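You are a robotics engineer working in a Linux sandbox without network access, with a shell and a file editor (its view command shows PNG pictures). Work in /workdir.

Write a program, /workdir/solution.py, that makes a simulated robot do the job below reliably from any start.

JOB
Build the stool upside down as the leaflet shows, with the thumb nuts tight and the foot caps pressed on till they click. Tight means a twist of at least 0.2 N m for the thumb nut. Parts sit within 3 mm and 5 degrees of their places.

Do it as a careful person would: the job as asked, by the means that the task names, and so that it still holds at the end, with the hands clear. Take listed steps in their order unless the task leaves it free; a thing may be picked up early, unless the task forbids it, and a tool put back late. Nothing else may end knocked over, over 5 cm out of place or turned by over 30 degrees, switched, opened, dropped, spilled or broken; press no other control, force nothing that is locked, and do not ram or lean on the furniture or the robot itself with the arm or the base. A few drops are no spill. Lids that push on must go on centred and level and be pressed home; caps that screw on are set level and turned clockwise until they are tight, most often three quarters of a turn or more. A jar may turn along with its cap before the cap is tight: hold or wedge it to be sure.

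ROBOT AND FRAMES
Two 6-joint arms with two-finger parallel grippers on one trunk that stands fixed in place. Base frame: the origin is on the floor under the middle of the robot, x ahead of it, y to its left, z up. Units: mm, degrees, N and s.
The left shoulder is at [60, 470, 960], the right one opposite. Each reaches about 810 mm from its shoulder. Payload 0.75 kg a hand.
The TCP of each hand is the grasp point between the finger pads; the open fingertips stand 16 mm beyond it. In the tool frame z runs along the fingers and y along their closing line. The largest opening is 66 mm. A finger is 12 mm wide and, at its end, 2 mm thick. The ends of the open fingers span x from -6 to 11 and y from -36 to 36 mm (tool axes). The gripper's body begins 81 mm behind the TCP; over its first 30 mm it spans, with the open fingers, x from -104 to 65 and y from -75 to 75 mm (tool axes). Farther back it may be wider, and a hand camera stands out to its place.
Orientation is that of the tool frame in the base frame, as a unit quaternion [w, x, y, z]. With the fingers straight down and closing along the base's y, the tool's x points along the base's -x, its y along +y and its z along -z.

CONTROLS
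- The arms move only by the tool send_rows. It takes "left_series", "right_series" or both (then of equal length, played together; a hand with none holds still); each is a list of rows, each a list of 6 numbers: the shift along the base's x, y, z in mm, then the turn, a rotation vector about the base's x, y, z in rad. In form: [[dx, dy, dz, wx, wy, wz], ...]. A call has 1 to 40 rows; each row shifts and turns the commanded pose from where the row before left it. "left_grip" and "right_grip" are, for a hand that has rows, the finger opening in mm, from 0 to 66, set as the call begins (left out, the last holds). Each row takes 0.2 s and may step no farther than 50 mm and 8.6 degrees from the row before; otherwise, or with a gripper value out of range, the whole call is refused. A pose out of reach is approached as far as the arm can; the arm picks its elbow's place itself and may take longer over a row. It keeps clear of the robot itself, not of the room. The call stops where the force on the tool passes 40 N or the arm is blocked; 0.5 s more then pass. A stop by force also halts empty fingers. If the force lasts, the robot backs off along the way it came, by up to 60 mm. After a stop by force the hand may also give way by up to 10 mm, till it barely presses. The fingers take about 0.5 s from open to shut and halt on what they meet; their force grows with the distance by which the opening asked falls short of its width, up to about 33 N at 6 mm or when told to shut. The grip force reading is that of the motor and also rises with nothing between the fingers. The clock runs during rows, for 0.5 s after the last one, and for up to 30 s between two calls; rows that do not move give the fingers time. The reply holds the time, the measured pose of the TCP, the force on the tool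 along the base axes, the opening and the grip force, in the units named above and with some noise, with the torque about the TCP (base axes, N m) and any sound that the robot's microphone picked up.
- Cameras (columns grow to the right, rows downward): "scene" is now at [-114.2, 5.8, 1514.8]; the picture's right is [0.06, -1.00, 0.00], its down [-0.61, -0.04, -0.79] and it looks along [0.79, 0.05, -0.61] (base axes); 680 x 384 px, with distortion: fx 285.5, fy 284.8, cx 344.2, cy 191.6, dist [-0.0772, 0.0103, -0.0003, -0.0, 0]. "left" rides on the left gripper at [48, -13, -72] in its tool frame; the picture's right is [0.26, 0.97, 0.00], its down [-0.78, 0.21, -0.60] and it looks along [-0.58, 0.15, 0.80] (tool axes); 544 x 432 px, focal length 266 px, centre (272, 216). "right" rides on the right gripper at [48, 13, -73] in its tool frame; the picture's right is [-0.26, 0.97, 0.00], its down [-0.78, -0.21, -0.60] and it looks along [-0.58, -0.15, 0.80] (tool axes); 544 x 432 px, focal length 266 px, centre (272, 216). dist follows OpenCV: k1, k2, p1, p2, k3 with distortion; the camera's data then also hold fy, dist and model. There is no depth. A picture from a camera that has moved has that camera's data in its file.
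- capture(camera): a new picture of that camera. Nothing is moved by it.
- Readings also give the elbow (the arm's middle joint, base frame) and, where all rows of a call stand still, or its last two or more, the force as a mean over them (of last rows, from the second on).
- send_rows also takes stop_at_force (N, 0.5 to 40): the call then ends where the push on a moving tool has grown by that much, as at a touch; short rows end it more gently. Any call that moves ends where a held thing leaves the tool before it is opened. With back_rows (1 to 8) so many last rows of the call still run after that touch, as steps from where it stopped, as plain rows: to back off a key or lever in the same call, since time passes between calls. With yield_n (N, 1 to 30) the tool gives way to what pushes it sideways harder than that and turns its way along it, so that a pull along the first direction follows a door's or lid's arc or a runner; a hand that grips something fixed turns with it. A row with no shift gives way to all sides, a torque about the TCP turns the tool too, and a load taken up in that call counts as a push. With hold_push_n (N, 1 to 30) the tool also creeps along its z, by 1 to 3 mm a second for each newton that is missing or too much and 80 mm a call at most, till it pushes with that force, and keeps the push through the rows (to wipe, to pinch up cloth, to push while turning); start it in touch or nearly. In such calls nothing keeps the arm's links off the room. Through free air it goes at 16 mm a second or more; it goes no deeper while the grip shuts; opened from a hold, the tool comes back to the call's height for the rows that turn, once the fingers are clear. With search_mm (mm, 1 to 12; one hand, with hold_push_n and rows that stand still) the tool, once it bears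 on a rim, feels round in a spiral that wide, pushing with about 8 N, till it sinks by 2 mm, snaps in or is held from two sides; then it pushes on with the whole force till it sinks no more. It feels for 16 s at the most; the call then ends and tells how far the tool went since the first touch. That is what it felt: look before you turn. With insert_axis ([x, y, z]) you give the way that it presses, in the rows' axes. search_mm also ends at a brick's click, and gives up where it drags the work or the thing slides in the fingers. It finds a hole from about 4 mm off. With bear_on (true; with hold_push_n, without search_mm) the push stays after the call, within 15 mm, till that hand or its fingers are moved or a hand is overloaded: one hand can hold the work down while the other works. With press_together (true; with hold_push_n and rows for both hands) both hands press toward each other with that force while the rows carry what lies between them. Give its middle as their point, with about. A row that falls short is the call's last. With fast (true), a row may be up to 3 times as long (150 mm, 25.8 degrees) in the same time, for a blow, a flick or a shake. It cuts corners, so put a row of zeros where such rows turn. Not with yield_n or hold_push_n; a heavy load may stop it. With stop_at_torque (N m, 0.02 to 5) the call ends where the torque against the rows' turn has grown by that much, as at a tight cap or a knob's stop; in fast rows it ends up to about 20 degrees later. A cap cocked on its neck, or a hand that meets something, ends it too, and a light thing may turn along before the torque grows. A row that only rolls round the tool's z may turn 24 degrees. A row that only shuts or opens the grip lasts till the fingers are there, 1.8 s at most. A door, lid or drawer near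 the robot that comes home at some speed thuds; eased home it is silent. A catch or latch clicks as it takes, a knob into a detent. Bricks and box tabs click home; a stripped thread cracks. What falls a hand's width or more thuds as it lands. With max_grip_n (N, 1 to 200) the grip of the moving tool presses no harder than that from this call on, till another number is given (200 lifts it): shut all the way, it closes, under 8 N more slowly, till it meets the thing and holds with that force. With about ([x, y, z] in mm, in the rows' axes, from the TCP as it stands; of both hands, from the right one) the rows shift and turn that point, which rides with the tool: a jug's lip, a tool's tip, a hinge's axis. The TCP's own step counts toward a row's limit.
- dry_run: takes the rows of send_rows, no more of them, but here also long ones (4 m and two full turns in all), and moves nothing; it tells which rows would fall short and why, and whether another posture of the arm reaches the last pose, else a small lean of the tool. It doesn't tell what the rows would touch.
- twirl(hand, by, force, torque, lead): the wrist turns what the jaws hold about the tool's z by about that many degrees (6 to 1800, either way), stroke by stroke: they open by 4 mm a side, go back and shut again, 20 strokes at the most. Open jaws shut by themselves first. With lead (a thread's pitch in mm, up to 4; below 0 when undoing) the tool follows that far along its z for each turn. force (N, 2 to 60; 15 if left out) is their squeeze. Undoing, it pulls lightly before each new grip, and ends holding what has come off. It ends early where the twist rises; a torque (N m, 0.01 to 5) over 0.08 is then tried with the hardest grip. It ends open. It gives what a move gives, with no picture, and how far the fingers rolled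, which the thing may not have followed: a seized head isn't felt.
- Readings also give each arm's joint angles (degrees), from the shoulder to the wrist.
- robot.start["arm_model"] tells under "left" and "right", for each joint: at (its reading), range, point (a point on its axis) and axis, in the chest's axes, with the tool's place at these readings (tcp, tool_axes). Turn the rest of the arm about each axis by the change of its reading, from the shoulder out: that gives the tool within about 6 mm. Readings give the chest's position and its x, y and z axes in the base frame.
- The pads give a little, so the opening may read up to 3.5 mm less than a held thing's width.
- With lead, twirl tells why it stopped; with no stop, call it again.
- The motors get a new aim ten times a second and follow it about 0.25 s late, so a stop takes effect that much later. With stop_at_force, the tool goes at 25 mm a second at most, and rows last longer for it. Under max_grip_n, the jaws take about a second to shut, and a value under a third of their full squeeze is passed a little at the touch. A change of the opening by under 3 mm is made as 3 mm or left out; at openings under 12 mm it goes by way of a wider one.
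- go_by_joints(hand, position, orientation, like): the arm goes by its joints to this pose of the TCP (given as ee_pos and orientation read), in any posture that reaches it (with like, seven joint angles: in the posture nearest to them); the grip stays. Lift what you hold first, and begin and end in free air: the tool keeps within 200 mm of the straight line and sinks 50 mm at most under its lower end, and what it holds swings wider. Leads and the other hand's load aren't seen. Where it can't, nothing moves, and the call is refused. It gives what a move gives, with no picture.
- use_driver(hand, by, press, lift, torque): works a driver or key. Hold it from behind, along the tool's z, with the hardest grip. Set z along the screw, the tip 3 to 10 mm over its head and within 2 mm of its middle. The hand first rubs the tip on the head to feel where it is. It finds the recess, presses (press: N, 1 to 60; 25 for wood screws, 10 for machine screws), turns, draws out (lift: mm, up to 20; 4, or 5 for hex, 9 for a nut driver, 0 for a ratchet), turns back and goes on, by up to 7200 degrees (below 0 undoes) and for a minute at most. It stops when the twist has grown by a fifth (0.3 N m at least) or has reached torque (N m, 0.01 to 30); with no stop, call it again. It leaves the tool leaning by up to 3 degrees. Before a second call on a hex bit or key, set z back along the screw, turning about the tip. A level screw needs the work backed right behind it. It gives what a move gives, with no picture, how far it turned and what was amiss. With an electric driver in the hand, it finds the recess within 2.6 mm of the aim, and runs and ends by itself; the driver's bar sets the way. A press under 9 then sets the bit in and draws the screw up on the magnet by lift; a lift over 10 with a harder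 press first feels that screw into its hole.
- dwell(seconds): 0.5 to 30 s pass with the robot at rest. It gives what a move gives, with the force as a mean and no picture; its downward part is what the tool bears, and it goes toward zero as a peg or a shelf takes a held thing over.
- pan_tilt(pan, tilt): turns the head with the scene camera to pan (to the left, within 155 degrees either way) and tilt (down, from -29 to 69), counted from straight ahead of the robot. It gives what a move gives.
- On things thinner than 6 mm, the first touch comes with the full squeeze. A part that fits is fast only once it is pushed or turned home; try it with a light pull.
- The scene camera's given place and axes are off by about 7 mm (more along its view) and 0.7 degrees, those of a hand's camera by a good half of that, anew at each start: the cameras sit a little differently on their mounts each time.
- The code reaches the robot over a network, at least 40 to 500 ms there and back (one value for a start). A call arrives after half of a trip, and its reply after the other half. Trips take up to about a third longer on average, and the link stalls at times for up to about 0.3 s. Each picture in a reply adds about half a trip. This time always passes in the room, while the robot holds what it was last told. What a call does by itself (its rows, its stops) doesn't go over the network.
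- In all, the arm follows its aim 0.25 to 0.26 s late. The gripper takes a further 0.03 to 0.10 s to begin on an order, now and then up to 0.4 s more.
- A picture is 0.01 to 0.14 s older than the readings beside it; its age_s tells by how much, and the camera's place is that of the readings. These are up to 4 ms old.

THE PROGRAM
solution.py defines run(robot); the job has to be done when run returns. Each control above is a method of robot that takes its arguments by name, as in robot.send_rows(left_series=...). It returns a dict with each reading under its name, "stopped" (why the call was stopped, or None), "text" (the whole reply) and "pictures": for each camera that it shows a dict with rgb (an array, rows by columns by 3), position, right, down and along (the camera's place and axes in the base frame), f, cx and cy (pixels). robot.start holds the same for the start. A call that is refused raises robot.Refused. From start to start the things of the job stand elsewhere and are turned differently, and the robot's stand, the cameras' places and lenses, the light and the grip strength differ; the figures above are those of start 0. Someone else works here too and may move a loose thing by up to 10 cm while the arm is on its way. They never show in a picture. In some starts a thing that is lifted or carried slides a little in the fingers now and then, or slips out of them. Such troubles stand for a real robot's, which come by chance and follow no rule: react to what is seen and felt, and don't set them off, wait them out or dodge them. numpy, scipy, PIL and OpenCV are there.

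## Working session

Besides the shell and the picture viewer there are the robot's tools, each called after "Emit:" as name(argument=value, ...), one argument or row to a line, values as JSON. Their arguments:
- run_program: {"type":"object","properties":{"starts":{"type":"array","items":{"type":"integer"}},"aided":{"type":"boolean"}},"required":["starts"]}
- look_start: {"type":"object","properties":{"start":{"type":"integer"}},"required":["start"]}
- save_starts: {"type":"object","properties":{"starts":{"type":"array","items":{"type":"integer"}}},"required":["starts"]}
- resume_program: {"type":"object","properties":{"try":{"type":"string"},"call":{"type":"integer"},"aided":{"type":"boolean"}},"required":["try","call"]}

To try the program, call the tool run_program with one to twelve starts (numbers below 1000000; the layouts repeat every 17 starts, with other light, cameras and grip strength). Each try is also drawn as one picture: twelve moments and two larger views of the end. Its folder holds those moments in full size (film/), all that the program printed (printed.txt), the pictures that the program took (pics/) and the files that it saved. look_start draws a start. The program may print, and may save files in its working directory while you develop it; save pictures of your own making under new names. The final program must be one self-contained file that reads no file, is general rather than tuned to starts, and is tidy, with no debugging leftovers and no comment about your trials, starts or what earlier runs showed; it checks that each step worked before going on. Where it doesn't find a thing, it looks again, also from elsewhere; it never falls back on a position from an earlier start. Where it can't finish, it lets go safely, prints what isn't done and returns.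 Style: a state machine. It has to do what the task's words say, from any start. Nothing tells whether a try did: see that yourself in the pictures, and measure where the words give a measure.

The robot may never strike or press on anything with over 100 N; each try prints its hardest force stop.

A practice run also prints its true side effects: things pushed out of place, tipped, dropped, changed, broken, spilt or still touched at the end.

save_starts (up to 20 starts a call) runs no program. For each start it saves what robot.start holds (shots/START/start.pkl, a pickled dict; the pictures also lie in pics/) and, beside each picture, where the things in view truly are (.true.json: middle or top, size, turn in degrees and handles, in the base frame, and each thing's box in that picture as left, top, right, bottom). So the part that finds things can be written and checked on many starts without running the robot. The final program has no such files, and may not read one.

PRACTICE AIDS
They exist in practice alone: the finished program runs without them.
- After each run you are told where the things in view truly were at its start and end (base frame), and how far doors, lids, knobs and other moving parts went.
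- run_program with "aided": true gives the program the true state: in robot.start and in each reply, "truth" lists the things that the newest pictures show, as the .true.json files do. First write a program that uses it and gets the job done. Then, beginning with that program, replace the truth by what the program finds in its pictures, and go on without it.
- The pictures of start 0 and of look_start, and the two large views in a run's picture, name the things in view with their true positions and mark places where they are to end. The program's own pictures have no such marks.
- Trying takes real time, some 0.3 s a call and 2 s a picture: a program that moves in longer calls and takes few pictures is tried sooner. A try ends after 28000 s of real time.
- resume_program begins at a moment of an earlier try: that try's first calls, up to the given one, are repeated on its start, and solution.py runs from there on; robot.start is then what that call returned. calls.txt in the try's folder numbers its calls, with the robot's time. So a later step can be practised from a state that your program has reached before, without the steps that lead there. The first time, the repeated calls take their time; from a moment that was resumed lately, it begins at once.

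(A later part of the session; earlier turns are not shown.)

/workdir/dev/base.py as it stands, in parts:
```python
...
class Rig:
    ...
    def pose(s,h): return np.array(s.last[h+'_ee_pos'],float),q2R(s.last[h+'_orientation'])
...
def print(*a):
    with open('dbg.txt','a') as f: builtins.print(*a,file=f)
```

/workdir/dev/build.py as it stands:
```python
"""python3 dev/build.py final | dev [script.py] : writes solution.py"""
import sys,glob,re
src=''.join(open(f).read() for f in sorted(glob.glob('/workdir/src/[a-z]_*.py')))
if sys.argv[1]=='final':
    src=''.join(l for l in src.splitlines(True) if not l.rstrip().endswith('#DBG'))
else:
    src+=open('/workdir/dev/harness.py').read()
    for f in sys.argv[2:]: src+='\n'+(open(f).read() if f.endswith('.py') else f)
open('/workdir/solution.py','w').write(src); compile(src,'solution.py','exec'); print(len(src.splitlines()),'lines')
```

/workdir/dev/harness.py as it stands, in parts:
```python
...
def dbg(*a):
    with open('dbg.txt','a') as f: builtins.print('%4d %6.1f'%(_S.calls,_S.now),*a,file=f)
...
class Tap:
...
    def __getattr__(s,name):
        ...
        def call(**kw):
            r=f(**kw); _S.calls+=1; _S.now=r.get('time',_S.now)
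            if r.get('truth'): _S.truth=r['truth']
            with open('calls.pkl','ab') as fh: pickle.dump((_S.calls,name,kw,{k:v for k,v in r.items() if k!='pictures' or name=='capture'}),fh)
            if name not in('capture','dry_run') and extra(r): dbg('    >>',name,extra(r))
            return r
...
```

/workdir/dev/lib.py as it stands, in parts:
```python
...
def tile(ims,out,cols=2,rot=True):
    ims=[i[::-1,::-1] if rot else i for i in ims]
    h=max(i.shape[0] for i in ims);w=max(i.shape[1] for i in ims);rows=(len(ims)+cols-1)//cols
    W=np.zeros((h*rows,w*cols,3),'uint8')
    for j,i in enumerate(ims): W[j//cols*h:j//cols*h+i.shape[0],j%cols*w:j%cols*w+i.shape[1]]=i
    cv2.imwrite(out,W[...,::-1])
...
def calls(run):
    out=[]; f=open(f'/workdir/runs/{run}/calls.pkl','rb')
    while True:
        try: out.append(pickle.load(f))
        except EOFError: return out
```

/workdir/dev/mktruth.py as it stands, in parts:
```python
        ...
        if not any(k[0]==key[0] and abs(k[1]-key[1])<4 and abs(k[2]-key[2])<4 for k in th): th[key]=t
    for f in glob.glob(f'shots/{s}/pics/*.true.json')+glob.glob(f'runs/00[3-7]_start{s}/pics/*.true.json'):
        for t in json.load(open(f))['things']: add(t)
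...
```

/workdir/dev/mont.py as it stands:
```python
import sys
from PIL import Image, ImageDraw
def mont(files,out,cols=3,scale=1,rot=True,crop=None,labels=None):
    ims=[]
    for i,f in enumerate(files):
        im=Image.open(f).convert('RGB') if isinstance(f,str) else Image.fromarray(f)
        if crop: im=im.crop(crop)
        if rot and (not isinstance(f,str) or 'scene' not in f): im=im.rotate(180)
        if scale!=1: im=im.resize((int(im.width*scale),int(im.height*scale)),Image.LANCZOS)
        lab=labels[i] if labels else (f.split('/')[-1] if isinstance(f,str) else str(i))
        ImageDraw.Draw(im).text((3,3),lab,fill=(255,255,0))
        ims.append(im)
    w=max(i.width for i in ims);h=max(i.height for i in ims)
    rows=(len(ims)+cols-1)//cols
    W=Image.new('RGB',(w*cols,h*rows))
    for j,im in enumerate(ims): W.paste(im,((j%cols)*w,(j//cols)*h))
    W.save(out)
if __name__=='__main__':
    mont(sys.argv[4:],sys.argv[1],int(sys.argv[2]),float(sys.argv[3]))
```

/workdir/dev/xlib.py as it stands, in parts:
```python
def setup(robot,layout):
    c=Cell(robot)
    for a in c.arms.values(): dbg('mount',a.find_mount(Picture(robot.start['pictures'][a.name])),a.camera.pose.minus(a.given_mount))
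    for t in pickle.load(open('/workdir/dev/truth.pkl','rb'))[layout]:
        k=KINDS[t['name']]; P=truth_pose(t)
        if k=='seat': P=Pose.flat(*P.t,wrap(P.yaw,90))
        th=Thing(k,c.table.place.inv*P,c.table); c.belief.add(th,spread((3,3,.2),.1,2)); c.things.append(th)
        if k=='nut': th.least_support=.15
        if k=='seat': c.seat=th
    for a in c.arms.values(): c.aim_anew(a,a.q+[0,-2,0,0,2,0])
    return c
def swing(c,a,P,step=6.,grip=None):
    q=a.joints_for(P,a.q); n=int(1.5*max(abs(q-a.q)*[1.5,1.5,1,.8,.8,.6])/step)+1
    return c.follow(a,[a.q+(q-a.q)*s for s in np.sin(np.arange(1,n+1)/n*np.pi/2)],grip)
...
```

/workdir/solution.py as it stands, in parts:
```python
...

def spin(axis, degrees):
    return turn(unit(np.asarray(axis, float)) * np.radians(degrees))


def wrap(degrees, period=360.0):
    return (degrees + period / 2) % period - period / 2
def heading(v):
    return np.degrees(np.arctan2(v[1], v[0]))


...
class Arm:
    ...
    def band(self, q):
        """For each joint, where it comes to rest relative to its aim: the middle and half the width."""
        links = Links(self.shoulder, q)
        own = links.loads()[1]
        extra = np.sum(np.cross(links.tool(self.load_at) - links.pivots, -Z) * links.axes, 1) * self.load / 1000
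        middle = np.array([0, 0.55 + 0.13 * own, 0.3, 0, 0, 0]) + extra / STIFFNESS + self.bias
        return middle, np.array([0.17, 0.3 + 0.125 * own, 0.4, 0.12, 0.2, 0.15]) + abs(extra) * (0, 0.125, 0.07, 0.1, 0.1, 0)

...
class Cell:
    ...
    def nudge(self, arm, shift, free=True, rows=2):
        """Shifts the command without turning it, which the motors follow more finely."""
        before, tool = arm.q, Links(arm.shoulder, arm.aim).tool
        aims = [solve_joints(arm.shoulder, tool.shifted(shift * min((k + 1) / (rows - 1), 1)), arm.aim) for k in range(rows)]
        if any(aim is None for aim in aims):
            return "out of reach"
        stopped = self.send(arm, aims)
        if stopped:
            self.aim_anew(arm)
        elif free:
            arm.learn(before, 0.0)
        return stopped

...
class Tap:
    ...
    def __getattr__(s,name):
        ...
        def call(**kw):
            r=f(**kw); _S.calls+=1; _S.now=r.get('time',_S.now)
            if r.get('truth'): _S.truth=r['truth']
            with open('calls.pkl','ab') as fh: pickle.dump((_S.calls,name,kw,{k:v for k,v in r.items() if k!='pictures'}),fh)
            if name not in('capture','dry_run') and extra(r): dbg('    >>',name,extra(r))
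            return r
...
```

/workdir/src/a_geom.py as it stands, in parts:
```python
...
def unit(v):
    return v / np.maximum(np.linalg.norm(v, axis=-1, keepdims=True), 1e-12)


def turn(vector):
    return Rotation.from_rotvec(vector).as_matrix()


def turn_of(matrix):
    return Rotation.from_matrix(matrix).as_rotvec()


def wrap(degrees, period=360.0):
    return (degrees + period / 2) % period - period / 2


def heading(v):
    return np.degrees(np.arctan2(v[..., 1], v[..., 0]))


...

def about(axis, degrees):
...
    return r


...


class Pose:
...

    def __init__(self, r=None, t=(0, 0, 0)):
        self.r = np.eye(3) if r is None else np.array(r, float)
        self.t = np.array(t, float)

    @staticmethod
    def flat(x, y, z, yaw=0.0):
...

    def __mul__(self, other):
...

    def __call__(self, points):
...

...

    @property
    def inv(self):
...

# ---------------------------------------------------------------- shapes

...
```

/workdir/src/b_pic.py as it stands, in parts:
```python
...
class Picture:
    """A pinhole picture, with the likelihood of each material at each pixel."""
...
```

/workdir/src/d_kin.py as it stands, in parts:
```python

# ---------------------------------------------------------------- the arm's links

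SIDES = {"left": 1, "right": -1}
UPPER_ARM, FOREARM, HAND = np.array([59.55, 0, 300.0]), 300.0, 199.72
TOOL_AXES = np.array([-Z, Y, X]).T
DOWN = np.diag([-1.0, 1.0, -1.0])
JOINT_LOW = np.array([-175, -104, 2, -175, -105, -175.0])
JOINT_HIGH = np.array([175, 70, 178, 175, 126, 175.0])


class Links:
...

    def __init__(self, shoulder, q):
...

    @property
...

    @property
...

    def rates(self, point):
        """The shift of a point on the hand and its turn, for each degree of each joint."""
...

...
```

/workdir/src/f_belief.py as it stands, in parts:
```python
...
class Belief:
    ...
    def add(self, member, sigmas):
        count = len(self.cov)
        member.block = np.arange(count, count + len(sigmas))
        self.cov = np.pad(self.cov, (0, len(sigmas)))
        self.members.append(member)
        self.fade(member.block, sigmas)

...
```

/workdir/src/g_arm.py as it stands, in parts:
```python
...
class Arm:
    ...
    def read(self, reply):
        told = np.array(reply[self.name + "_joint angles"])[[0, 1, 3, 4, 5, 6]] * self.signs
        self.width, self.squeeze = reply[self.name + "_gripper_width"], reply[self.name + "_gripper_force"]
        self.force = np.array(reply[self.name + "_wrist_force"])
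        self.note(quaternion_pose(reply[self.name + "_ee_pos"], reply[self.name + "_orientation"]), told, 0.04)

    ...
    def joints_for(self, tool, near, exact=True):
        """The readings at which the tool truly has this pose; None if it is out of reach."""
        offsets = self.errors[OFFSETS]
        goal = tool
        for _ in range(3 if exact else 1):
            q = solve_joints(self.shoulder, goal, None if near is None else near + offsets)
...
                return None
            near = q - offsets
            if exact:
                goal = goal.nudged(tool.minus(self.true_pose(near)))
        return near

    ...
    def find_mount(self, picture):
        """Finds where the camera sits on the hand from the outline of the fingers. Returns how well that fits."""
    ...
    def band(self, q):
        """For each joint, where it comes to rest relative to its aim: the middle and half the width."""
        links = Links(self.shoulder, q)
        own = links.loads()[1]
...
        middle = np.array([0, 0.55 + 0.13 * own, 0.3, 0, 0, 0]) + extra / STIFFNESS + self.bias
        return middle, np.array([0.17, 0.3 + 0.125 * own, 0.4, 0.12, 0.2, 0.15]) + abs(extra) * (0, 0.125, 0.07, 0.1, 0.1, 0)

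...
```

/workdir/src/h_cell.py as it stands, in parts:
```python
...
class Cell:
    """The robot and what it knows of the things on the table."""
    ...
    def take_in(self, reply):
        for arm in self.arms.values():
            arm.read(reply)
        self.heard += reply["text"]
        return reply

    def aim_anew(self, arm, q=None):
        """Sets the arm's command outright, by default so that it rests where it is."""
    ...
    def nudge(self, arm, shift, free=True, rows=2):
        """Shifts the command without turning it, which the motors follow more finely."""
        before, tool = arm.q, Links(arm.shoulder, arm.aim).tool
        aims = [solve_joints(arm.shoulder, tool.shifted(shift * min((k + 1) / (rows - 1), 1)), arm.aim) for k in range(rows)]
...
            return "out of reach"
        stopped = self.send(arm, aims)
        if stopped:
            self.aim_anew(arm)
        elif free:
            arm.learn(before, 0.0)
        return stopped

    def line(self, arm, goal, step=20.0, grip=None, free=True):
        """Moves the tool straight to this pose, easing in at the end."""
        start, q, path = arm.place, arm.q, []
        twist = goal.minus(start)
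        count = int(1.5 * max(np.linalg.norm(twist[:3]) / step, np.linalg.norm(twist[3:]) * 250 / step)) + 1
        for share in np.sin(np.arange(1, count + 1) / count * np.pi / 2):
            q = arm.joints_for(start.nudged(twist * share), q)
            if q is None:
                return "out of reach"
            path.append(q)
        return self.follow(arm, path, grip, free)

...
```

```bash
cd /workdir
python3 - <<'EOF'
import re
s=open('src/a_geom.py').read()
old=s[s.index('class Pose:'):s.index('# ---------------------------------------------------------------- shapes')]
new='''def about(axis, degrees):
    """A turn, or an array of turns, about the x (0), y (1) or z (2) axis."""
    angle = np.radians(degrees)
    i, j = (axis + 1) % 3, (axis + 2) % 3
    r = np.zeros(np.shape(angle) + (3, 3))
    r[..., axis, axis] = 1
    r[..., i, i] = r[..., j, j] = np.cos(angle)
    r[..., j, i] = np.sin(angle)
    r[..., i, j] = -r[..., j, i]
    return r


def beyond(value, limit, scale):
    """A cost that is nil up to the limit and grows with the square of the excess."""
    return np.square(np.maximum((value - limit) / scale, 0))


class Pose:
    """A rigid placement, or an array of them: axes as the columns of r, origin at t."""

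    def __init__(self, r=None, t=(0, 0, 0)):
        self.r = np.eye(3) if r is None else np.array(r, float)
        self.t = np.array(t, float)

    @staticmethod
    def flat(x, y, z, yaw=0.0):
        return Pose(about(2, yaw), (x, y, z))

    def __mul__(self, other):
        return Pose(self.r @ other.r, (self.r @ other.t[..., None])[..., 0] + self.t)

    def __call__(self, points):
        points = np.asarray(points, float)
        return points @ self.r.swapaxes(-1, -2) + (self.t[..., None, :] if points.ndim > 1 else self.t)

    def __getitem__(self, index):
        return Pose(self.r[index], np.broadcast_to(self.t, self.r.shape[:-1])[index])

    @property
    def inv(self):
        return Pose(self.r.swapaxes(-1, -2), -(self.t[..., None, :] @ self.r)[..., 0, :])

    @property
    def yaw(self):
        return heading(self.r[..., 0])

    @property
    def lean(self):
        return np.degrees(np.arccos(np.clip(self.r[..., 2, 2], -1, 1)))

    def shifted(self, shift):
        return Pose(self.r, self.t + shift)

    def nudged(self, twist):
        """Shifted and turned about its own origin, along the parent's axes."""
        return Pose(turn(twist[3:]) @ self.r, self.t + twist[:3])

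    def minus(self, other):
        return np.r_[self.t - other.t, turn_of(self.r @ other.r.T)]


'''
s=s.replace(old,new)
s=s.replace('''def spin(axis, degrees):
    return turn(unit(np.asarray(axis, float)) * np.radians(degrees))


''','').replace("np.arctan2(v[1], v[0])","np.arctan2(v[..., 1], v[..., 0])")
open('src/a_geom.py','w').write(s)
open('src/d_kin.py','w').write('''

# ---------------------------------------------------------------- the arm's links

SIDES = {"left": 1, "right": -1}
UPPER_ARM, FOREARM, HAND = np.array([59.55, 0, 300.0]), 300.0, 199.72
TOOL_AXES = np.array([-Z, Y, X]).T
DOWN = np.diag([-1.0, 1.0, -1.0])
JOINT_LOW = np.array([-175, -104, 2, -175, -105, -175.0])
JOINT_HIGH = np.array([175, 70, 178, 175, 126, 175.0])


class Links:
    """Where the links of an arm lie, for one set of angles or an array of them."""

    def __init__(self, shoulder, q):
        waist = about(2, q[..., 0])
        self.shoulder = shoulder
        self.elbow = shoulder + waist @ about(1, q[..., 1]) @ UPPER_ARM
        fore = waist @ about(1, q[..., 1] + q[..., 2] - 90)
        self.wrist = self.elbow + FOREARM * fore[..., 0]
        hand = fore @ about(0, q[..., 3]) @ about(1, q[..., 4])
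        self.tool = Pose(hand @ about(0, q[..., 5]) @ TOOL_AXES, self.wrist + HAND * hand[..., 0])
        self.frames = waist, fore, hand

    @property
    def axes(self):
        waist, fore, hand = self.frames
        return np.array([Z, waist[:, 1], waist[:, 1], fore[:, 0], hand[:, 1], hand[:, 0]])

    @property
    def pivots(self):
        return np.array([self.shoulder, self.shoulder, self.elbow, self.wrist, self.wrist, self.wrist])

    def rates(self, point):
        """The shift of a point on the hand and its turn, for each degree of each joint."""
        axes = self.axes
        return np.radians(np.c_[np.cross(axes, point - self.pivots), axes].T)

    def moments(self, point):
        """The torque on each joint, in N m, of one newton hung from this point."""
        axes, levers = self.axes, point - self.pivots
        return (levers[:, 0] * axes[:, 1] - levers[:, 1] * axes[:, 0]) / 1000

    def loads(self):
        """The torque of the arm's own weight on each joint, in N m."""
        upper = 7.8 * self.moments(0.3 * self.shoulder + 0.7 * self.elbow) * (1, 1, 0, 0, 0, 0)
        fore = 7.4 * self.moments(0.37 * self.elbow + 0.63 * self.wrist) * (1, 1, 1, 0, 0, 0)
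        return upper + fore + 7.0 * self.moments(self.tool((-10, 0, -122)))


def solve_joints(shoulder, tool, near=None):
    """The angles that give this pose, elbow up; not numbers where the wrist is out of reach."""
    d = tool.t - HAND * tool.r[..., 2] - shoulder
    span, upper = np.linalg.norm(d, axis=-1), np.linalg.norm(UPPER_ARM)
    span = np.where((span > 100) & (span < upper + FOREARM - 0.5), span, np.nan)
    rise = np.degrees(np.arcsin(d[..., 2] / span))
    kink = math.degrees(math.atan2(UPPER_ARM[0], UPPER_ARM[2]))
    at_shoulder = np.degrees(np.arccos((upper ** 2 + span ** 2 - FOREARM ** 2) / (2 * upper * span)))
    at_wrist = np.degrees(np.arccos((FOREARM ** 2 + span ** 2 - upper ** 2) / (2 * FOREARM * span)))
    q1, q2, pitch = heading(d), 90 - kink - rise - at_shoulder, at_wrist - rise
    m = (about(2, q1) @ about(1, pitch)).swapaxes(-1, -2) @ tool.r @ TOOL_AXES.T
    wrist = np.degrees([np.arctan2(m[..., 1, 0], -m[..., 2, 0]), np.arccos(np.clip(m[..., 0, 0], -1, 1)),
                        np.arctan2(m[..., 0, 1], m[..., 0, 2])])
    q = np.stack([q1, q2, pitch + 90 - q2, *wrist], -1)
    return q if near is None else near + wrap(q - near)
''')
s=open('src/g_arm.py').read()
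s=s.replace('''            if q is None:
                return None
            near = q - offsets''','''            if np.isnan(q).any():
                return None
            near = q - offsets''').replace("extra = np.sum(np.cross(links.tool(self.load_at) - links.pivots, -Z) * links.axes, 1) * self.load / 1000","extra = links.moments(links.tool(self.load_at)) * self.load")
open('src/g_arm.py','w').write(s)
s=open('src/h_cell.py').read()
s=s.replace("if any(aim is None for aim in aims):","if np.isnan(aims).any():")
open('src/h_cell.py','w').write(s)
s=open('dev/harness.py').read()
s=s.replace("{k:v for k,v in r.items() if k!='pictures'}","{k:v for k,v in r.items() if k!='pictures' or name=='capture'}")
s=s.replace("def __init__(s,robot): s._r=robot; s.start=robot.start; s.Refused=robot.Refused","def __init__(s,robot): s._r=robot; s.start=robot.start; s.Refused=robot.Refused; pickle.dump(robot.start,open('start.pkl','wb'))")
open('dev/harness.py','w').write(s)
EOF
cat > dev/t3.py <<'EOF'
exec(open('/workdir/dev/lib.py').read())
sh=np.array([60,470,960.]); q=np.random.uniform([-60,-30,30,-60,20,-170],[60,50,120,60,110,170],(5,7,6))
L=Links(sh,q); print(abs(solve_joints(sh,L.tool)-q).max(), Links(sh,q[0,0]).loads(), L.tool(np.zeros((4,3))).shape, L.tool((1,2,3)).shape, (L.tool*L.tool.inv).t.max(), L.tool[1,2].t-Links(sh,q[1,2]).tool.t)
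l=Links(sh,q[0,0]); print(np.sum(np.cross(l.tool.t-l.pivots,-Z)*l.axes,1)/1000,l.moments(l.tool.t))
print(solve_joints(sh,Pose(DOWN,(900,0,800))))
EOF
python3 dev/t3.py; grep -n "spin(" src/*.py dev/xlib.py dev/harness.py dev/lib.py; grep -rn "pan_tilt" dev/e*.py | head
```

```text
180.0 [ 0.    3.23  3.1  -0.16  0.2  -0.01] (5, 7, 4, 3) (5, 7, 3) 6.821210263296962e-13 [0. 0. 0.]
[ 0.    0.34  0.33 -0.07  0.09 -0.  ] [ 0.    0.34  0.33 -0.07  0.09 -0.  ]
[-29.23    nan    nan    nan    nan    nan]
dev/e2.py:7:    r=g.rec('pt',robot.pan_tilt(pan=0,tilt=52)); print(r['text'])
```

```bash
cd /workdir && cat > dev/x7.py <<'EOF'
def run(robot):
    robot=Tap(robot); c=Cell(robot)
    for a in c.arms.values(): dbg('mount',a.find_mount(Picture(robot.start['pictures'][a.name])),a.camera.pose.minus(a.given_mount))
    park=lambda a:Pose(about(2,20*a.side)@DOWN,(300,600*a.side,1060))
    for a in c.arms.values(): c.aim_anew(a,a.q+[0,-2,0,0,2,0]); swing(c,a,park(a))
    c.take_in(robot.pan_tilt(pan=0,tilt=52)); robot.capture(camera='scene')
    for a in c.arms.values():
        for x,y,z,yaw,tilt in ((290,440,1020,-15,0),(430,470,1000,15,0),(420,240,1000,-30,10),(290,130,1020,-15,0)):
            swing(c,a,Pose(about(2,yaw*a.side)@about(1,-tilt)@DOWN,(x,y*a.side,z))); robot.capture(camera=a.name)
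        swing(c,a,park(a))
EOF
python3 dev/build.py dev dev/xlib.py dev/x7.py
```

```text
1065 lines
```

Emit:
run_program(
  starts=[102,103,104,107,110,112,115,118],
  aided=true,
)

```text
start 102: the program ran to its end; ended at 56 s after 24 calls; force stops 0; side effects: none; picture: runs/023_start102/film.png
truly, at the start (base frame, mm): stool seat middle [608.0, 68.0, 761.0], turned 87.0 degrees; tie strap middle [506.0, 343.0, 756.0], turned -67.0 degrees; tie strap middle [556.0, 364.0, 756.0], turned -67.0 degrees; gold stool leg middle [711.0, 535.0, 829.0], turned -58.0 degrees; washer middle [478.0, -139.0, 759.0], turned -97.0 degrees; gold stool leg middle [774.0, 348.0, 829.0], turned -116.0 degrees; washer middle [471.0, -189.0, 759.0], turned -97.0 degrees; gold stool leg middle [702.0, -210.0, 829.0], turned -89.0 degrees; washer middle [465.0, -238.0, 759.0], turned -97.0 degrees; gold stool leg middle [556.0, -425.0, 829.0], turned 10.0 degrees; washer middle [459.0, -288.0, 759.0], turned -97.0 degrees; thumb nut middle [405.0, -149.0, 748.0], turned 111.0 degrees; foot cap middle [557.0, 497.0, 752.0], turned -13.0 degrees; thumb nut middle [710.0, -331.0, 748.0], turned -57.0 degrees; foot cap middle [407.0, 220.0, 752.0], turned 173.0 degrees; thumb nut middle [394.0, -389.0, 748.0], turned 20.0 degrees
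truly, at the end (base frame, mm): stool seat middle [608.0, 68.0, 761.0], turned 87.0 degrees; tie strap middle [506.0, 343.0, 756.0], turned -67.0 degrees; tie strap middle [556.0, 364.0, 756.0], turned -67.0 degrees; gold stool leg middle [711.0, 535.0, 829.0], turned -58.0 degrees; washer middle [478.0, -139.0, 759.0], turned -97.0 degrees; gold stool leg middle [774.0, 348.0, 829.0], turned -116.0 degrees; washer middle [471.0, -189.0, 759.0], turned -97.0 degrees; gold stool leg middle [702.0, -210.0, 829.0], turned -89.0 degrees; washer middle [465.0, -238.0, 759.0], turned -97.0 degrees; gold stool leg middle [556.0, -425.0, 829.0], turned 10.0 degrees; washer middle [459.0, -288.0, 759.0], turned -97.0 degrees; thumb nut middle [405.0, -149.0, 748.0], turned 111.0 degrees; foot cap middle [557.0, 497.0, 752.0], turned -13.0 degrees; thumb nut middle [710.0, -331.0, 748.0], turned -57.0 degrees; foot cap middle [407.0, 220.0, 752.0], turned 173.0 degrees; thumb nut middle [394.0, -389.0, 748.0], turned 20.0 degrees

start 103: the program ran to its end; ended at 57 s after 24 calls; force stops 0; side effects: none; picture: runs/023_start103/film.png
truly, at the start (base frame, mm): stool seat middle [430.0, 100.0, 761.0], turned -92.0 degrees; tie strap middle [401.0, 426.0, 756.0], turned -95.0 degrees; tie strap middle [454.0, 421.0, 756.0], turned -95.0 degrees; gold stool leg middle [566.0, 465.0, 829.0], turned 180.0 degrees; washer middle [392.0, -147.0, 759.0], turned -88.0 degrees; gold stool leg middle [553.0, 346.0, 829.0], turned -173.0 degrees; washer middle [393.0, -197.0, 759.0], turned -88.0 degrees; gold stool leg middle [597.0, -149.0, 829.0], turned 164.0 degrees; washer middle [395.0, -247.0, 759.0], turned -88.0 degrees; gold stool leg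 middle [570.0, -346.0, 829.0], turned -119.0 degrees; washer middle [396.0, -297.0, 759.0], turned -88.0 degrees; thumb nut middle [465.0, -172.0, 748.0], turned 127.0 degrees; foot cap middle [284.0, 501.0, 752.0], turned 104.0 degrees; thumb nut middle [275.0, -314.0, 748.0], turned -163.0 degrees; foot cap middle [513.0, 571.0, 752.0], turned -122.0 degrees; thumb nut middle [273.0, -149.0, 748.0], turned 141.0 degrees
truly, at the end (base frame, mm): stool seat middle [430.0, 100.0, 761.0], turned -92.0 degrees; tie strap middle [401.0, 426.0, 756.0], turned -95.0 degrees; tie strap middle [454.0, 421.0, 756.0], turned -95.0 degrees; gold stool leg middle [566.0, 465.0, 829.0], turned 180.0 degrees; washer middle [392.0, -147.0, 759.0], turned -88.0 degrees; gold stool leg middle [553.0, 346.0, 829.0], turned -173.0 degrees; washer middle [393.0, -197.0, 759.0], turned -88.0 degrees; gold stool leg middle [597.0, -149.0, 829.0], turned 164.0 degrees; washer middle [395.0, -247.0, 759.0], turned -88.0 degrees; gold stool leg middle [570.0, -346.0, 829.0], turned -119.0 degrees; washer middle [396.0, -297.0, 759.0], turned -88.0 degrees; thumb nut middle [465.0, -172.0, 748.0], turned 127.0 degrees; foot cap middle [284.0, 501.0, 752.0], turned 104.0 degrees; thumb nut middle [275.0, -314.0, 748.0], turned -163.0 degrees; foot cap middle [513.0, 571.0, 752.0], turned -122.0 degrees; thumb nut middle [273.0, -149.0, 748.0], turned 141.0 degrees

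start 104: the program ran to its end; ended at 60 s after 24 calls; force stops 0; side effects: none; picture: runs/023_start104/film.png
truly, at the start (base frame, mm): stool seat middle [550.0, 50.0, 761.0], turned -90.0 degrees; tie strap middle [450.0, 360.0, 756.0], turned -94.0 degrees; tie strap middle [503.0, 357.0, 756.0], turned -94.0 degrees; gold stool leg middle [616.0, 389.0, 829.0], turned -12.0 degrees; washer middle [465.0, -163.0, 759.0], turned -76.0 degrees; gold stool leg middle [858.0, 381.0, 829.0], turned -16.0 degrees; washer middle [477.0, -212.0, 759.0], turned -76.0 degrees; gold stool leg middle [699.0, -192.0, 829.0], turned -38.0 degrees; washer middle [489.0, -260.0, 759.0], turned -76.0 degrees; gold stool leg middle [697.0, -372.0, 829.0], turned -175.0 degrees; thumb nut middle [388.0, -309.0, 748.0], turned 63.0 degrees; foot cap middle [473.0, 543.0, 752.0], turned -18.0 degrees; thumb nut middle [402.0, -408.0, 748.0], turned -42.0 degrees; foot cap middle [390.0, 283.0, 752.0], turned -146.0 degrees; thumb nut middle [511.0, -366.0, 748.0], turned 1.0 degrees; foot cap middle [384.0, 232.0, 752.0], turned 47.0 degrees
truly, at the end (base frame, mm): stool seat middle [550.0, 50.0, 761.0], turned -90.0 degrees; tie strap middle [450.0, 360.0, 756.0], turned -94.0 degrees; tie strap middle [503.0, 357.0, 756.0], turned -94.0 degrees; gold stool leg middle [616.0, 389.0, 829.0], turned -12.0 degrees; gold stool leg middle [858.0, 381.0, 829.0], turned -16.0 degrees; gold stool leg middle [699.0, -192.0, 829.0], turned -38.0 degrees; gold stool leg middle [697.0, -372.0, 829.0], turned -175.0 degrees; washer middle [501.0, -309.0, 759.0], turned -76.0 degrees; thumb nut middle [388.0, -309.0, 748.0], turned 63.0 degrees; foot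 cap middle [473.0, 543.0, 752.0], turned -18.0 degrees; thumb nut middle [402.0, -408.0, 748.0], turned -42.0 degrees; foot cap middle [390.0, 283.0, 752.0], turned -146.0 degrees; thumb nut middle [511.0, -366.0, 748.0], turned 1.0 degrees; foot cap middle [384.0, 232.0, 752.0], turned 47.0 degrees; thumb nut middle [357.0, -64.0, 748.0], turned -172.0 degrees; foot cap middle [365.0, -11.0, 752.0], turned 17.0 degrees

start 107: the program ran to its end; ended at 57 s after 24 calls; force stops 0; side effects: none; picture: runs/023_start107/film.png
truly, at the start (base frame, mm): stool seat middle [450.0, 100.0, 761.0], turned -90.0 degrees; tie strap middle [401.0, 431.0, 756.0], turned -79.0 degrees; tie strap middle [454.0, 442.0, 756.0], turned -79.0 degrees; gold stool leg middle [574.0, 531.0, 829.0], turned -111.0 degrees; washer middle [323.0, -159.0, 759.0], turned -84.0 degrees; gold stool leg middle [564.0, 378.0, 829.0], turned -163.0 degrees; washer middle [329.0, -209.0, 759.0], turned -84.0 degrees; gold stool leg middle [528.0, -136.0, 829.0], turned -93.0 degrees; washer middle [334.0, -259.0, 759.0], turned -84.0 degrees; gold stool leg middle [749.0, -244.0, 829.0], turned -86.0 degrees; washer middle [340.0, -309.0, 759.0], turned -84.0 degrees; thumb nut middle [265.0, 37.0, 748.0], turned -70.0 degrees; foot cap middle [336.0, 305.0, 752.0], turned -85.0 degrees; thumb nut middle [269.0, -225.0, 748.0], turned 71.0 degrees; foot cap middle [425.0, 281.0, 752.0], turned 54.0 degrees; thumb nut middle [484.0, -298.0, 748.0], turned 64.0 degrees
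truly, at the end (base frame, mm): stool seat middle [450.0, 100.0, 761.0], turned -90.0 degrees; tie strap middle [401.0, 431.0, 756.0], turned -79.0 degrees; tie strap middle [454.0, 442.0, 756.0], turned -79.0 degrees; gold stool leg middle [574.0, 531.0, 829.0], turned -111.0 degrees; washer middle [323.0, -159.0, 759.0], turned -84.0 degrees; gold stool leg middle [564.0, 378.0, 829.0], turned -163.0 degrees; washer middle [329.0, -209.0, 759.0], turned -84.0 degrees; gold stool leg middle [528.0, -136.0, 829.0], turned -93.0 degrees; washer middle [334.0, -259.0, 759.0], turned -84.0 degrees; gold stool leg middle [749.0, -244.0, 829.0], turned -86.0 degrees; washer middle [340.0, -309.0, 759.0], turned -84.0 degrees; thumb nut middle [265.0, 37.0, 748.0], turned -70.0 degrees; foot cap middle [336.0, 305.0, 752.0], turned -85.0 degrees; thumb nut middle [269.0, -225.0, 748.0], turned 71.0 degrees; foot cap middle [425.0, 281.0, 752.0], turned 54.0 degrees; thumb nut middle [484.0, -298.0, 748.0], turned 64.0 degrees

start 110: the program ran to its end; ended at 60 s after 24 calls; force stops 0; side effects: none; picture: runs/023_start110/film.png
truly, at the start (base frame, mm): stool seat middle [485.0, -12.0, 761.0], turned -86.0 degrees; tie strap middle [367.0, 276.0, 756.0], turned -87.0 degrees; tie strap middle [420.0, 278.0, 756.0], turned -87.0 degrees; gold stool leg middle [530.0, 357.0, 829.0], turned -35.0 degrees; washer middle [387.0, -234.0, 759.0], turned -112.0 degrees; gold stool leg middle [755.0, 331.0, 829.0], turned 42.0 degrees; washer middle [368.0, -281.0, 759.0], turned -112.0 degrees; gold stool leg middle [645.0, -370.0, 829.0], turned -91.0 degrees; washer middle [349.0, -327.0, 759.0], turned -112.0 degrees; gold stool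 leg middle [482.0, -434.0, 829.0], turned -85.0 degrees; washer middle [331.0, -373.0, 759.0], turned -112.0 degrees; thumb nut middle [272.0, -464.0, 748.0], turned -68.0 degrees; foot cap middle [402.0, 427.0, 752.0], turned 74.0 degrees; thumb nut middle [500.0, -285.0, 748.0], turned 10.0 degrees; foot cap middle [293.0, 192.0, 752.0], turned 124.0 degrees; thumb nut middle [268.0, -164.0, 748.0], turned -78.0 degrees
truly, at the end (base frame, mm): stool seat middle [485.0, -12.0, 761.0], turned -86.0 degrees; tie strap middle [367.0, 276.0, 756.0], turned -87.0 degrees; tie strap middle [420.0, 278.0, 756.0], turned -87.0 degrees; gold stool leg middle [530.0, 357.0, 829.0], turned -35.0 degrees; gold stool leg middle [755.0, 331.0, 829.0], turned 42.0 degrees; gold stool leg middle [645.0, -370.0, 829.0], turned -91.0 degrees; gold stool leg middle [482.0, -434.0, 829.0], turned -85.0 degrees; thumb nut middle [272.0, -464.0, 748.0], turned -68.0 degrees; foot cap middle [402.0, 427.0, 752.0], turned 74.0 degrees; thumb nut middle [500.0, -285.0, 748.0], turned 10.0 degrees; foot cap middle [293.0, 192.0, 752.0], turned 124.0 degrees; thumb nut middle [268.0, -164.0, 748.0], turned -78.0 degrees; foot cap middle [564.0, 180.0, 752.0], turned 122.0 degrees; thumb nut middle [595.0, -524.0, 748.0], turned 120.0 degrees; foot cap middle [303.0, 303.0, 752.0], turned 43.0 degrees; washer board middle [359.0, -304.0, 751.0], turned -112.0 degrees

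start 112: the program ran to its end; ended at 57 s after 24 calls; force stops 0; side effects: none; picture: runs/023_start112/film.png
truly, at the start (base frame, mm): stool seat middle [501.0, 29.0, 761.0], turned -173.0 degrees; tie strap middle [413.0, 319.0, 756.0], turned -120.0 degrees; tie strap middle [460.0, 291.0, 756.0], turned -120.0 degrees; gold stool leg middle [539.0, 498.0, 829.0], turned -1.0 degrees; washer middle [358.0, -221.0, 759.0], turned -96.0 degrees; gold stool leg middle [739.0, 359.0, 829.0], turned -10.0 degrees; washer middle [353.0, -271.0, 759.0], turned -96.0 degrees; gold stool leg middle [510.0, -275.0, 829.0], turned 60.0 degrees; washer middle [348.0, -321.0, 759.0], turned -96.0 degrees; gold stool leg middle [713.0, -403.0, 829.0], turned -98.0 degrees; washer middle [343.0, -370.0, 759.0], turned -96.0 degrees; thumb nut middle [274.0, -240.0, 748.0], turned -93.0 degrees; foot cap middle [651.0, 254.0, 752.0], turned 26.0 degrees; thumb nut middle [276.0, 16.0, 748.0], turned 154.0 degrees; foot cap middle [278.0, 388.0, 752.0], turned -21.0 degrees; thumb nut middle [435.0, -406.0, 748.0], turned -56.0 degrees
truly, at the end (base frame, mm): stool seat middle [501.0, 29.0, 761.0], turned -173.0 degrees; tie strap middle [413.0, 319.0, 756.0], turned -120.0 degrees; tie strap middle [460.0, 291.0, 756.0], turned -120.0 degrees; gold stool leg middle [539.0, 498.0, 829.0], turned -1.0 degrees; washer middle [358.0, -221.0, 759.0], turned -96.0 degrees; gold stool leg middle [739.0, 359.0, 829.0], turned -10.0 degrees; washer middle [353.0, -271.0, 759.0], turned -96.0 degrees; gold stool leg middle [510.0, -275.0, 829.0], turned 60.0 degrees; washer middle [348.0, -321.0, 759.0], turned -96.0 degrees; gold stool leg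 middle [713.0, -403.0, 829.0], turned -98.0 degrees; washer middle [343.0, -370.0, 759.0], turned -96.0 degrees; thumb nut middle [274.0, -240.0, 748.0], turned -93.0 degrees; foot cap middle [651.0, 254.0, 752.0], turned 26.0 degrees; thumb nut middle [276.0, 16.0, 748.0], turned 154.0 degrees; foot cap middle [278.0, 388.0, 752.0], turned -21.0 degrees; thumb nut middle [435.0, -406.0, 748.0], turned -56.0 degrees

start 115: the program ran to its end; ended at 60 s after 24 calls; force stops 0; side effects: none; picture: runs/023_start115/film.png
truly, at the start (base frame, mm): stool seat middle [500.0, -50.0, 761.0], turned -90.0 degrees; tie strap middle [417.0, 246.0, 756.0], turned -87.0 degrees; tie strap middle [471.0, 249.0, 756.0], turned -87.0 degrees; gold stool leg middle [435.0, 407.0, 829.0], turned 169.0 degrees; washer middle [387.0, -255.0, 759.0], turned -79.0 degrees; gold stool leg middle [670.0, 170.0, 829.0], turned -83.0 degrees; washer middle [397.0, -304.0, 759.0], turned -79.0 degrees; gold stool leg middle [563.0, -276.0, 829.0], turned 166.0 degrees; washer middle [406.0, -353.0, 759.0], turned -79.0 degrees; gold stool leg middle [723.0, -368.0, 829.0], turned 28.0 degrees; washer middle [416.0, -402.0, 759.0], turned -79.0 degrees; thumb nut middle [317.0, -431.0, 748.0], turned -77.0 degrees; foot cap middle [326.0, 353.0, 752.0], turned -116.0 degrees; thumb nut middle [524.0, -449.0, 748.0], turned 169.0 degrees; foot cap middle [360.0, 167.0, 752.0], turned -92.0 degrees; thumb nut middle [472.0, -486.0, 748.0], turned 7.0 degrees
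truly, at the end (base frame, mm): stool seat middle [500.0, -50.0, 761.0], turned -90.0 degrees; tie strap middle [417.0, 246.0, 756.0], turned -87.0 degrees; tie strap middle [471.0, 249.0, 756.0], turned -87.0 degrees; gold stool leg middle [435.0, 407.0, 829.0], turned 169.0 degrees; washer middle [387.0, -255.0, 759.0], turned -79.0 degrees; gold stool leg middle [670.0, 170.0, 829.0], turned -83.0 degrees; washer middle [397.0, -304.0, 759.0], turned -79.0 degrees; gold stool leg middle [563.0, -276.0, 829.0], turned 166.0 degrees; washer middle [406.0, -353.0, 759.0], turned -79.0 degrees; gold stool leg middle [723.0, -368.0, 829.0], turned 28.0 degrees; washer middle [416.0, -402.0, 759.0], turned -79.0 degrees; thumb nut middle [317.0, -431.0, 748.0], turned -77.0 degrees; foot cap middle [326.0, 353.0, 752.0], turned -116.0 degrees; thumb nut middle [524.0, -449.0, 748.0], turned 169.0 degrees; foot cap middle [360.0, 167.0, 752.0], turned -92.0 degrees; thumb nut middle [472.0, -486.0, 748.0], turned 7.0 degrees

start 118: the program ran to its end; ended at 61 s after 24 calls; force stops 0; side effects: none; picture: runs/023_start118/film.png
truly, at the start (base frame, mm): stool seat middle [450.0, 100.0, 761.0], turned -90.0 degrees; tie strap middle [340.0, 446.0, 756.0], turned -115.0 degrees; tie strap middle [389.0, 423.0, 756.0], turned -115.0 degrees; gold stool leg middle [575.0, 583.0, 829.0], turned -141.0 degrees; washer middle [398.0, -125.0, 759.0], turned -90.0 degrees; gold stool leg middle [543.0, 375.0, 829.0], turned -170.0 degrees; washer middle [399.0, -175.0, 759.0], turned -90.0 degrees; gold stool leg middle [497.0, -136.0, 829.0], turned -179.0 degrees; washer middle [399.0, -225.0, 759.0], turned -90.0 degrees; gold stool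 leg middle [691.0, -307.0, 829.0], turned -49.0 degrees; washer middle [400.0, -275.0, 759.0], turned -90.0 degrees; thumb nut middle [447.0, -376.0, 748.0], turned 178.0 degrees; foot cap middle [343.0, 610.0, 752.0], turned -69.0 degrees; thumb nut middle [635.0, -192.0, 748.0], turned 109.0 degrees; foot cap middle [472.0, 287.0, 752.0], turned 60.0 degrees; thumb nut middle [287.0, -120.0, 748.0], turned -15.0 degrees
truly, at the end (base frame, mm): stool seat middle [450.0, 100.0, 761.0], turned -90.0 degrees; tie strap middle [340.0, 446.0, 756.0], turned -115.0 degrees; tie strap middle [389.0, 423.0, 756.0], turned -115.0 degrees; gold stool leg middle [575.0, 583.0, 829.0], turned -141.0 degrees; gold stool leg middle [543.0, 375.0, 829.0], turned -170.0 degrees; gold stool leg middle [497.0, -136.0, 829.0], turned -179.0 degrees; gold stool leg middle [691.0, -307.0, 829.0], turned -49.0 degrees; thumb nut middle [447.0, -376.0, 748.0], turned 178.0 degrees; foot cap middle [343.0, 610.0, 752.0], turned -69.0 degrees; thumb nut middle [635.0, -192.0, 748.0], turned 109.0 degrees; foot cap middle [472.0, 287.0, 752.0], turned 60.0 degrees; thumb nut middle [287.0, -120.0, 748.0], turned -15.0 degrees; foot cap middle [334.0, 305.0, 752.0], turned 94.0 degrees; thumb nut middle [588.0, -97.0, 748.0], turned 163.0 degrees; foot cap middle [283.0, 292.0, 752.0], turned -138.0 degrees; strap rest middle [364.0, 434.0, 747.0], turned -115.0 degrees
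```

```bash
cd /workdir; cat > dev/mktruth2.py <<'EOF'
exec(open('/workdir/dev/lib.py').read())
from collections import Counter
T=pickle.load(open('dev/truth.pkl','rb'))
for d in sorted(glob.glob('runs/023_*')):
    s=int(d.split('start')[1])%17
    for f in glob.glob(d+'/pics/*.true.json'):
        for t in json.load(open(f))['things']:
            if not any(k['name']==t['name'] and np.abs(np.subtract(k['centre'],t['centre'])).max()<4 for k in T[s]): T[s].append(t)
    for _,n,kw,r in calls(d[5:]):
        for t in r.get('truth') or []:
            if not any(k['name']==t['name'] and np.abs(np.subtract(k['centre'],t['centre'])).max()<4 for k in T[s]): T[s].append(t)
    print(s,dict(Counter(t['name'][-6:] for t in T[s])))
pickle.dump(T,open('dev/truth.pkl','wb'))
seen=set()
for s in T:
    for t in T[s]:
        if t['name'] not in seen and not any(k in t['name'] for k in('seat','leg','tie','cap','nut')): seen.add(t['name']); print(s,t)
EOF
python3 dev/mktruth2.py; python3 dev/mont.py v/a.png 4 0.62 $(ls runs/023_start104/pics/*left.png runs/023_start104/pics/*right.png | grep -v 000_)
```

```text
0 {'l seat': 1, ' strap': 2, 'ol leg': 4, 'washer': 4, 'mb nut': 3, 'ot cap': 3}
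1 {'l seat': 1, ' strap': 2, 'ol leg': 4, 'washer': 4, 'mb nut': 4, 'ot cap': 3}
2 {'l seat': 1, ' strap': 2, 'ol leg': 4, 'washer': 4, 'mb nut': 4, 'ot cap': 3}
5 {'l seat': 1, ' strap': 2, 'ol leg': 4, 'washer': 4, 'mb nut': 3, 'ot cap': 2}
8 {'l seat': 1, ' strap': 2, 'ol leg': 4, 'washer': 4, 'mb nut': 4, 'ot cap': 4, ' board': 1}
10 {'l seat': 1, ' strap': 2, 'ol leg': 4, 'washer': 4, 'mb nut': 3, 'ot cap': 2}
13 {'l seat': 1, ' strap': 2, 'ol leg': 4, 'washer': 4, 'mb nut': 3, 'ot cap': 2}
16 {'l seat': 1, ' strap': 2, 'ol leg': 4, 'washer': 4, 'mb nut': 4, 'ot cap': 4, 'p rest': 1, ' board': 1}
0 {'name': 'washer', 'centre': [478.0, -139.0, 759.0], 'size': [20.0, 20.0, 2.0], 'yaw': -97.0, 'tilt': 0, 'foot_top_z': [758.0, 760.0]}
8 {'name': 'washer board', 'centre': [359.0, -304.0, 751.0], 'size': [200.0, 36.0, 22.0], 'yaw': -112.0, 'tilt': 0, 'foot_top_z': [740.0, 761.0]}
16 {'name': 'strap rest', 'centre': [364.0, 434.0, 747.0], 'size': [106.0, 80.0, 14.0], 'yaw': -115.0, 'tilt': 0, 'foot_top_z': [740.0, 754.0]}
```

View /workdir/v/a.png

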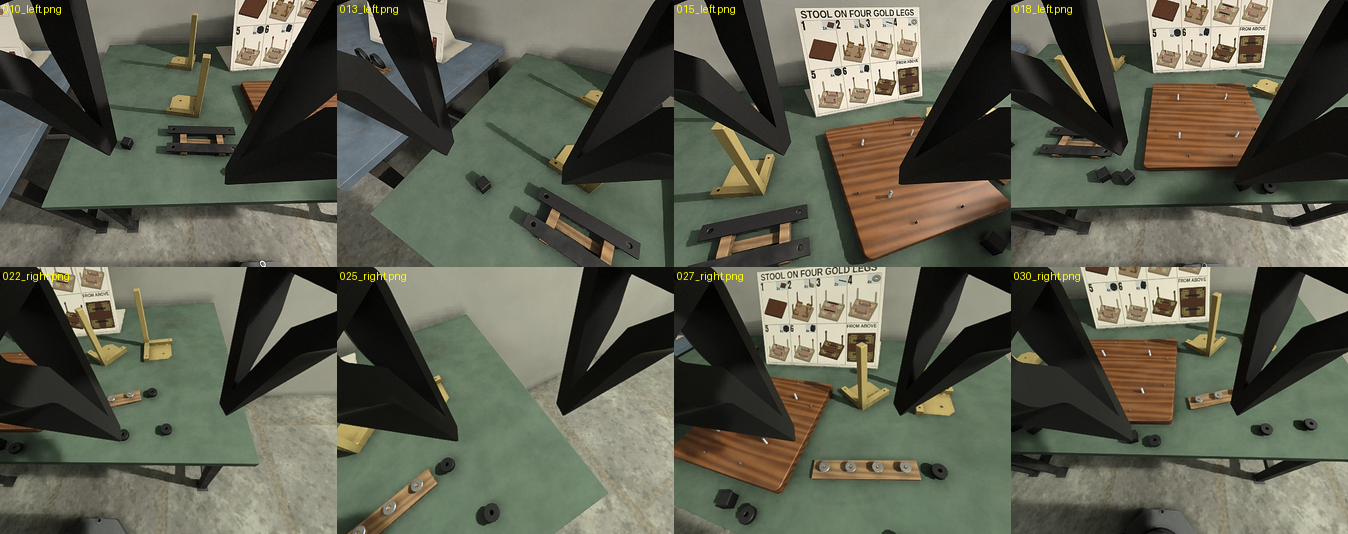

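```bash
cd /workdir && cat >> dev/lib.py <<'EOF'
def pics_of(run):
    return [(kw['camera'],r['pictures'][kw['camera']]) for _,n,kw,r in calls(run) if n=='capture']
def paintmap(p):
    im=np.zeros(p.rgb.shape)
    for k,c in dict(green=(0,110,0),wood=(200,60,0),gold=(255,230,0),steel=(150,150,150)).items(): im+=p.paint[k][...,None]*c
    b=p.paint['black'][...,None]; return np.clip(im*(1-b)+b*np.array([0,60,255]),0,255).astype('uint8')
def gam(p): return np.clip(255*(p.rgb/255)**.7,0,255).astype('uint8')
EOF
cat > dev/t4.py <<'EOF'
exec(open('/workdir/dev/lib.py').read())
ims=[]
for s in (103,107,112,118):
    P=pics_of('023_start%d'%s)
    for k in (4,8):
        p=Picture(P[k][1]); ims+=[gam(p)[:300],paintmap(p)[:300]]; print(s,p.cast,p.level)
ims=[cv2.resize(i,None,fx=.64,fy=.64,interpolation=cv2.INTER_AREA) for i in ims]
tile(ims,'v/a.png',4)
EOF
python3 dev/t4.py
```

```text
103 [ 0.04 -0.08] 127.92505645751953
103 [ 0.07 -0.09] 136.2227783203125
107 [ 0.05 -0.11] 98.68132019042969
107 [ 0.04 -0.09] 124.96134948730469
112 [ 0.01 -0.03] 102.35755157470703
112 [ 0.02 -0.04] 99.12867736816406
118 [ 0.02 -0.09] 75.06455993652344
118 [-0.02 -0.07] 82.74724578857422
```

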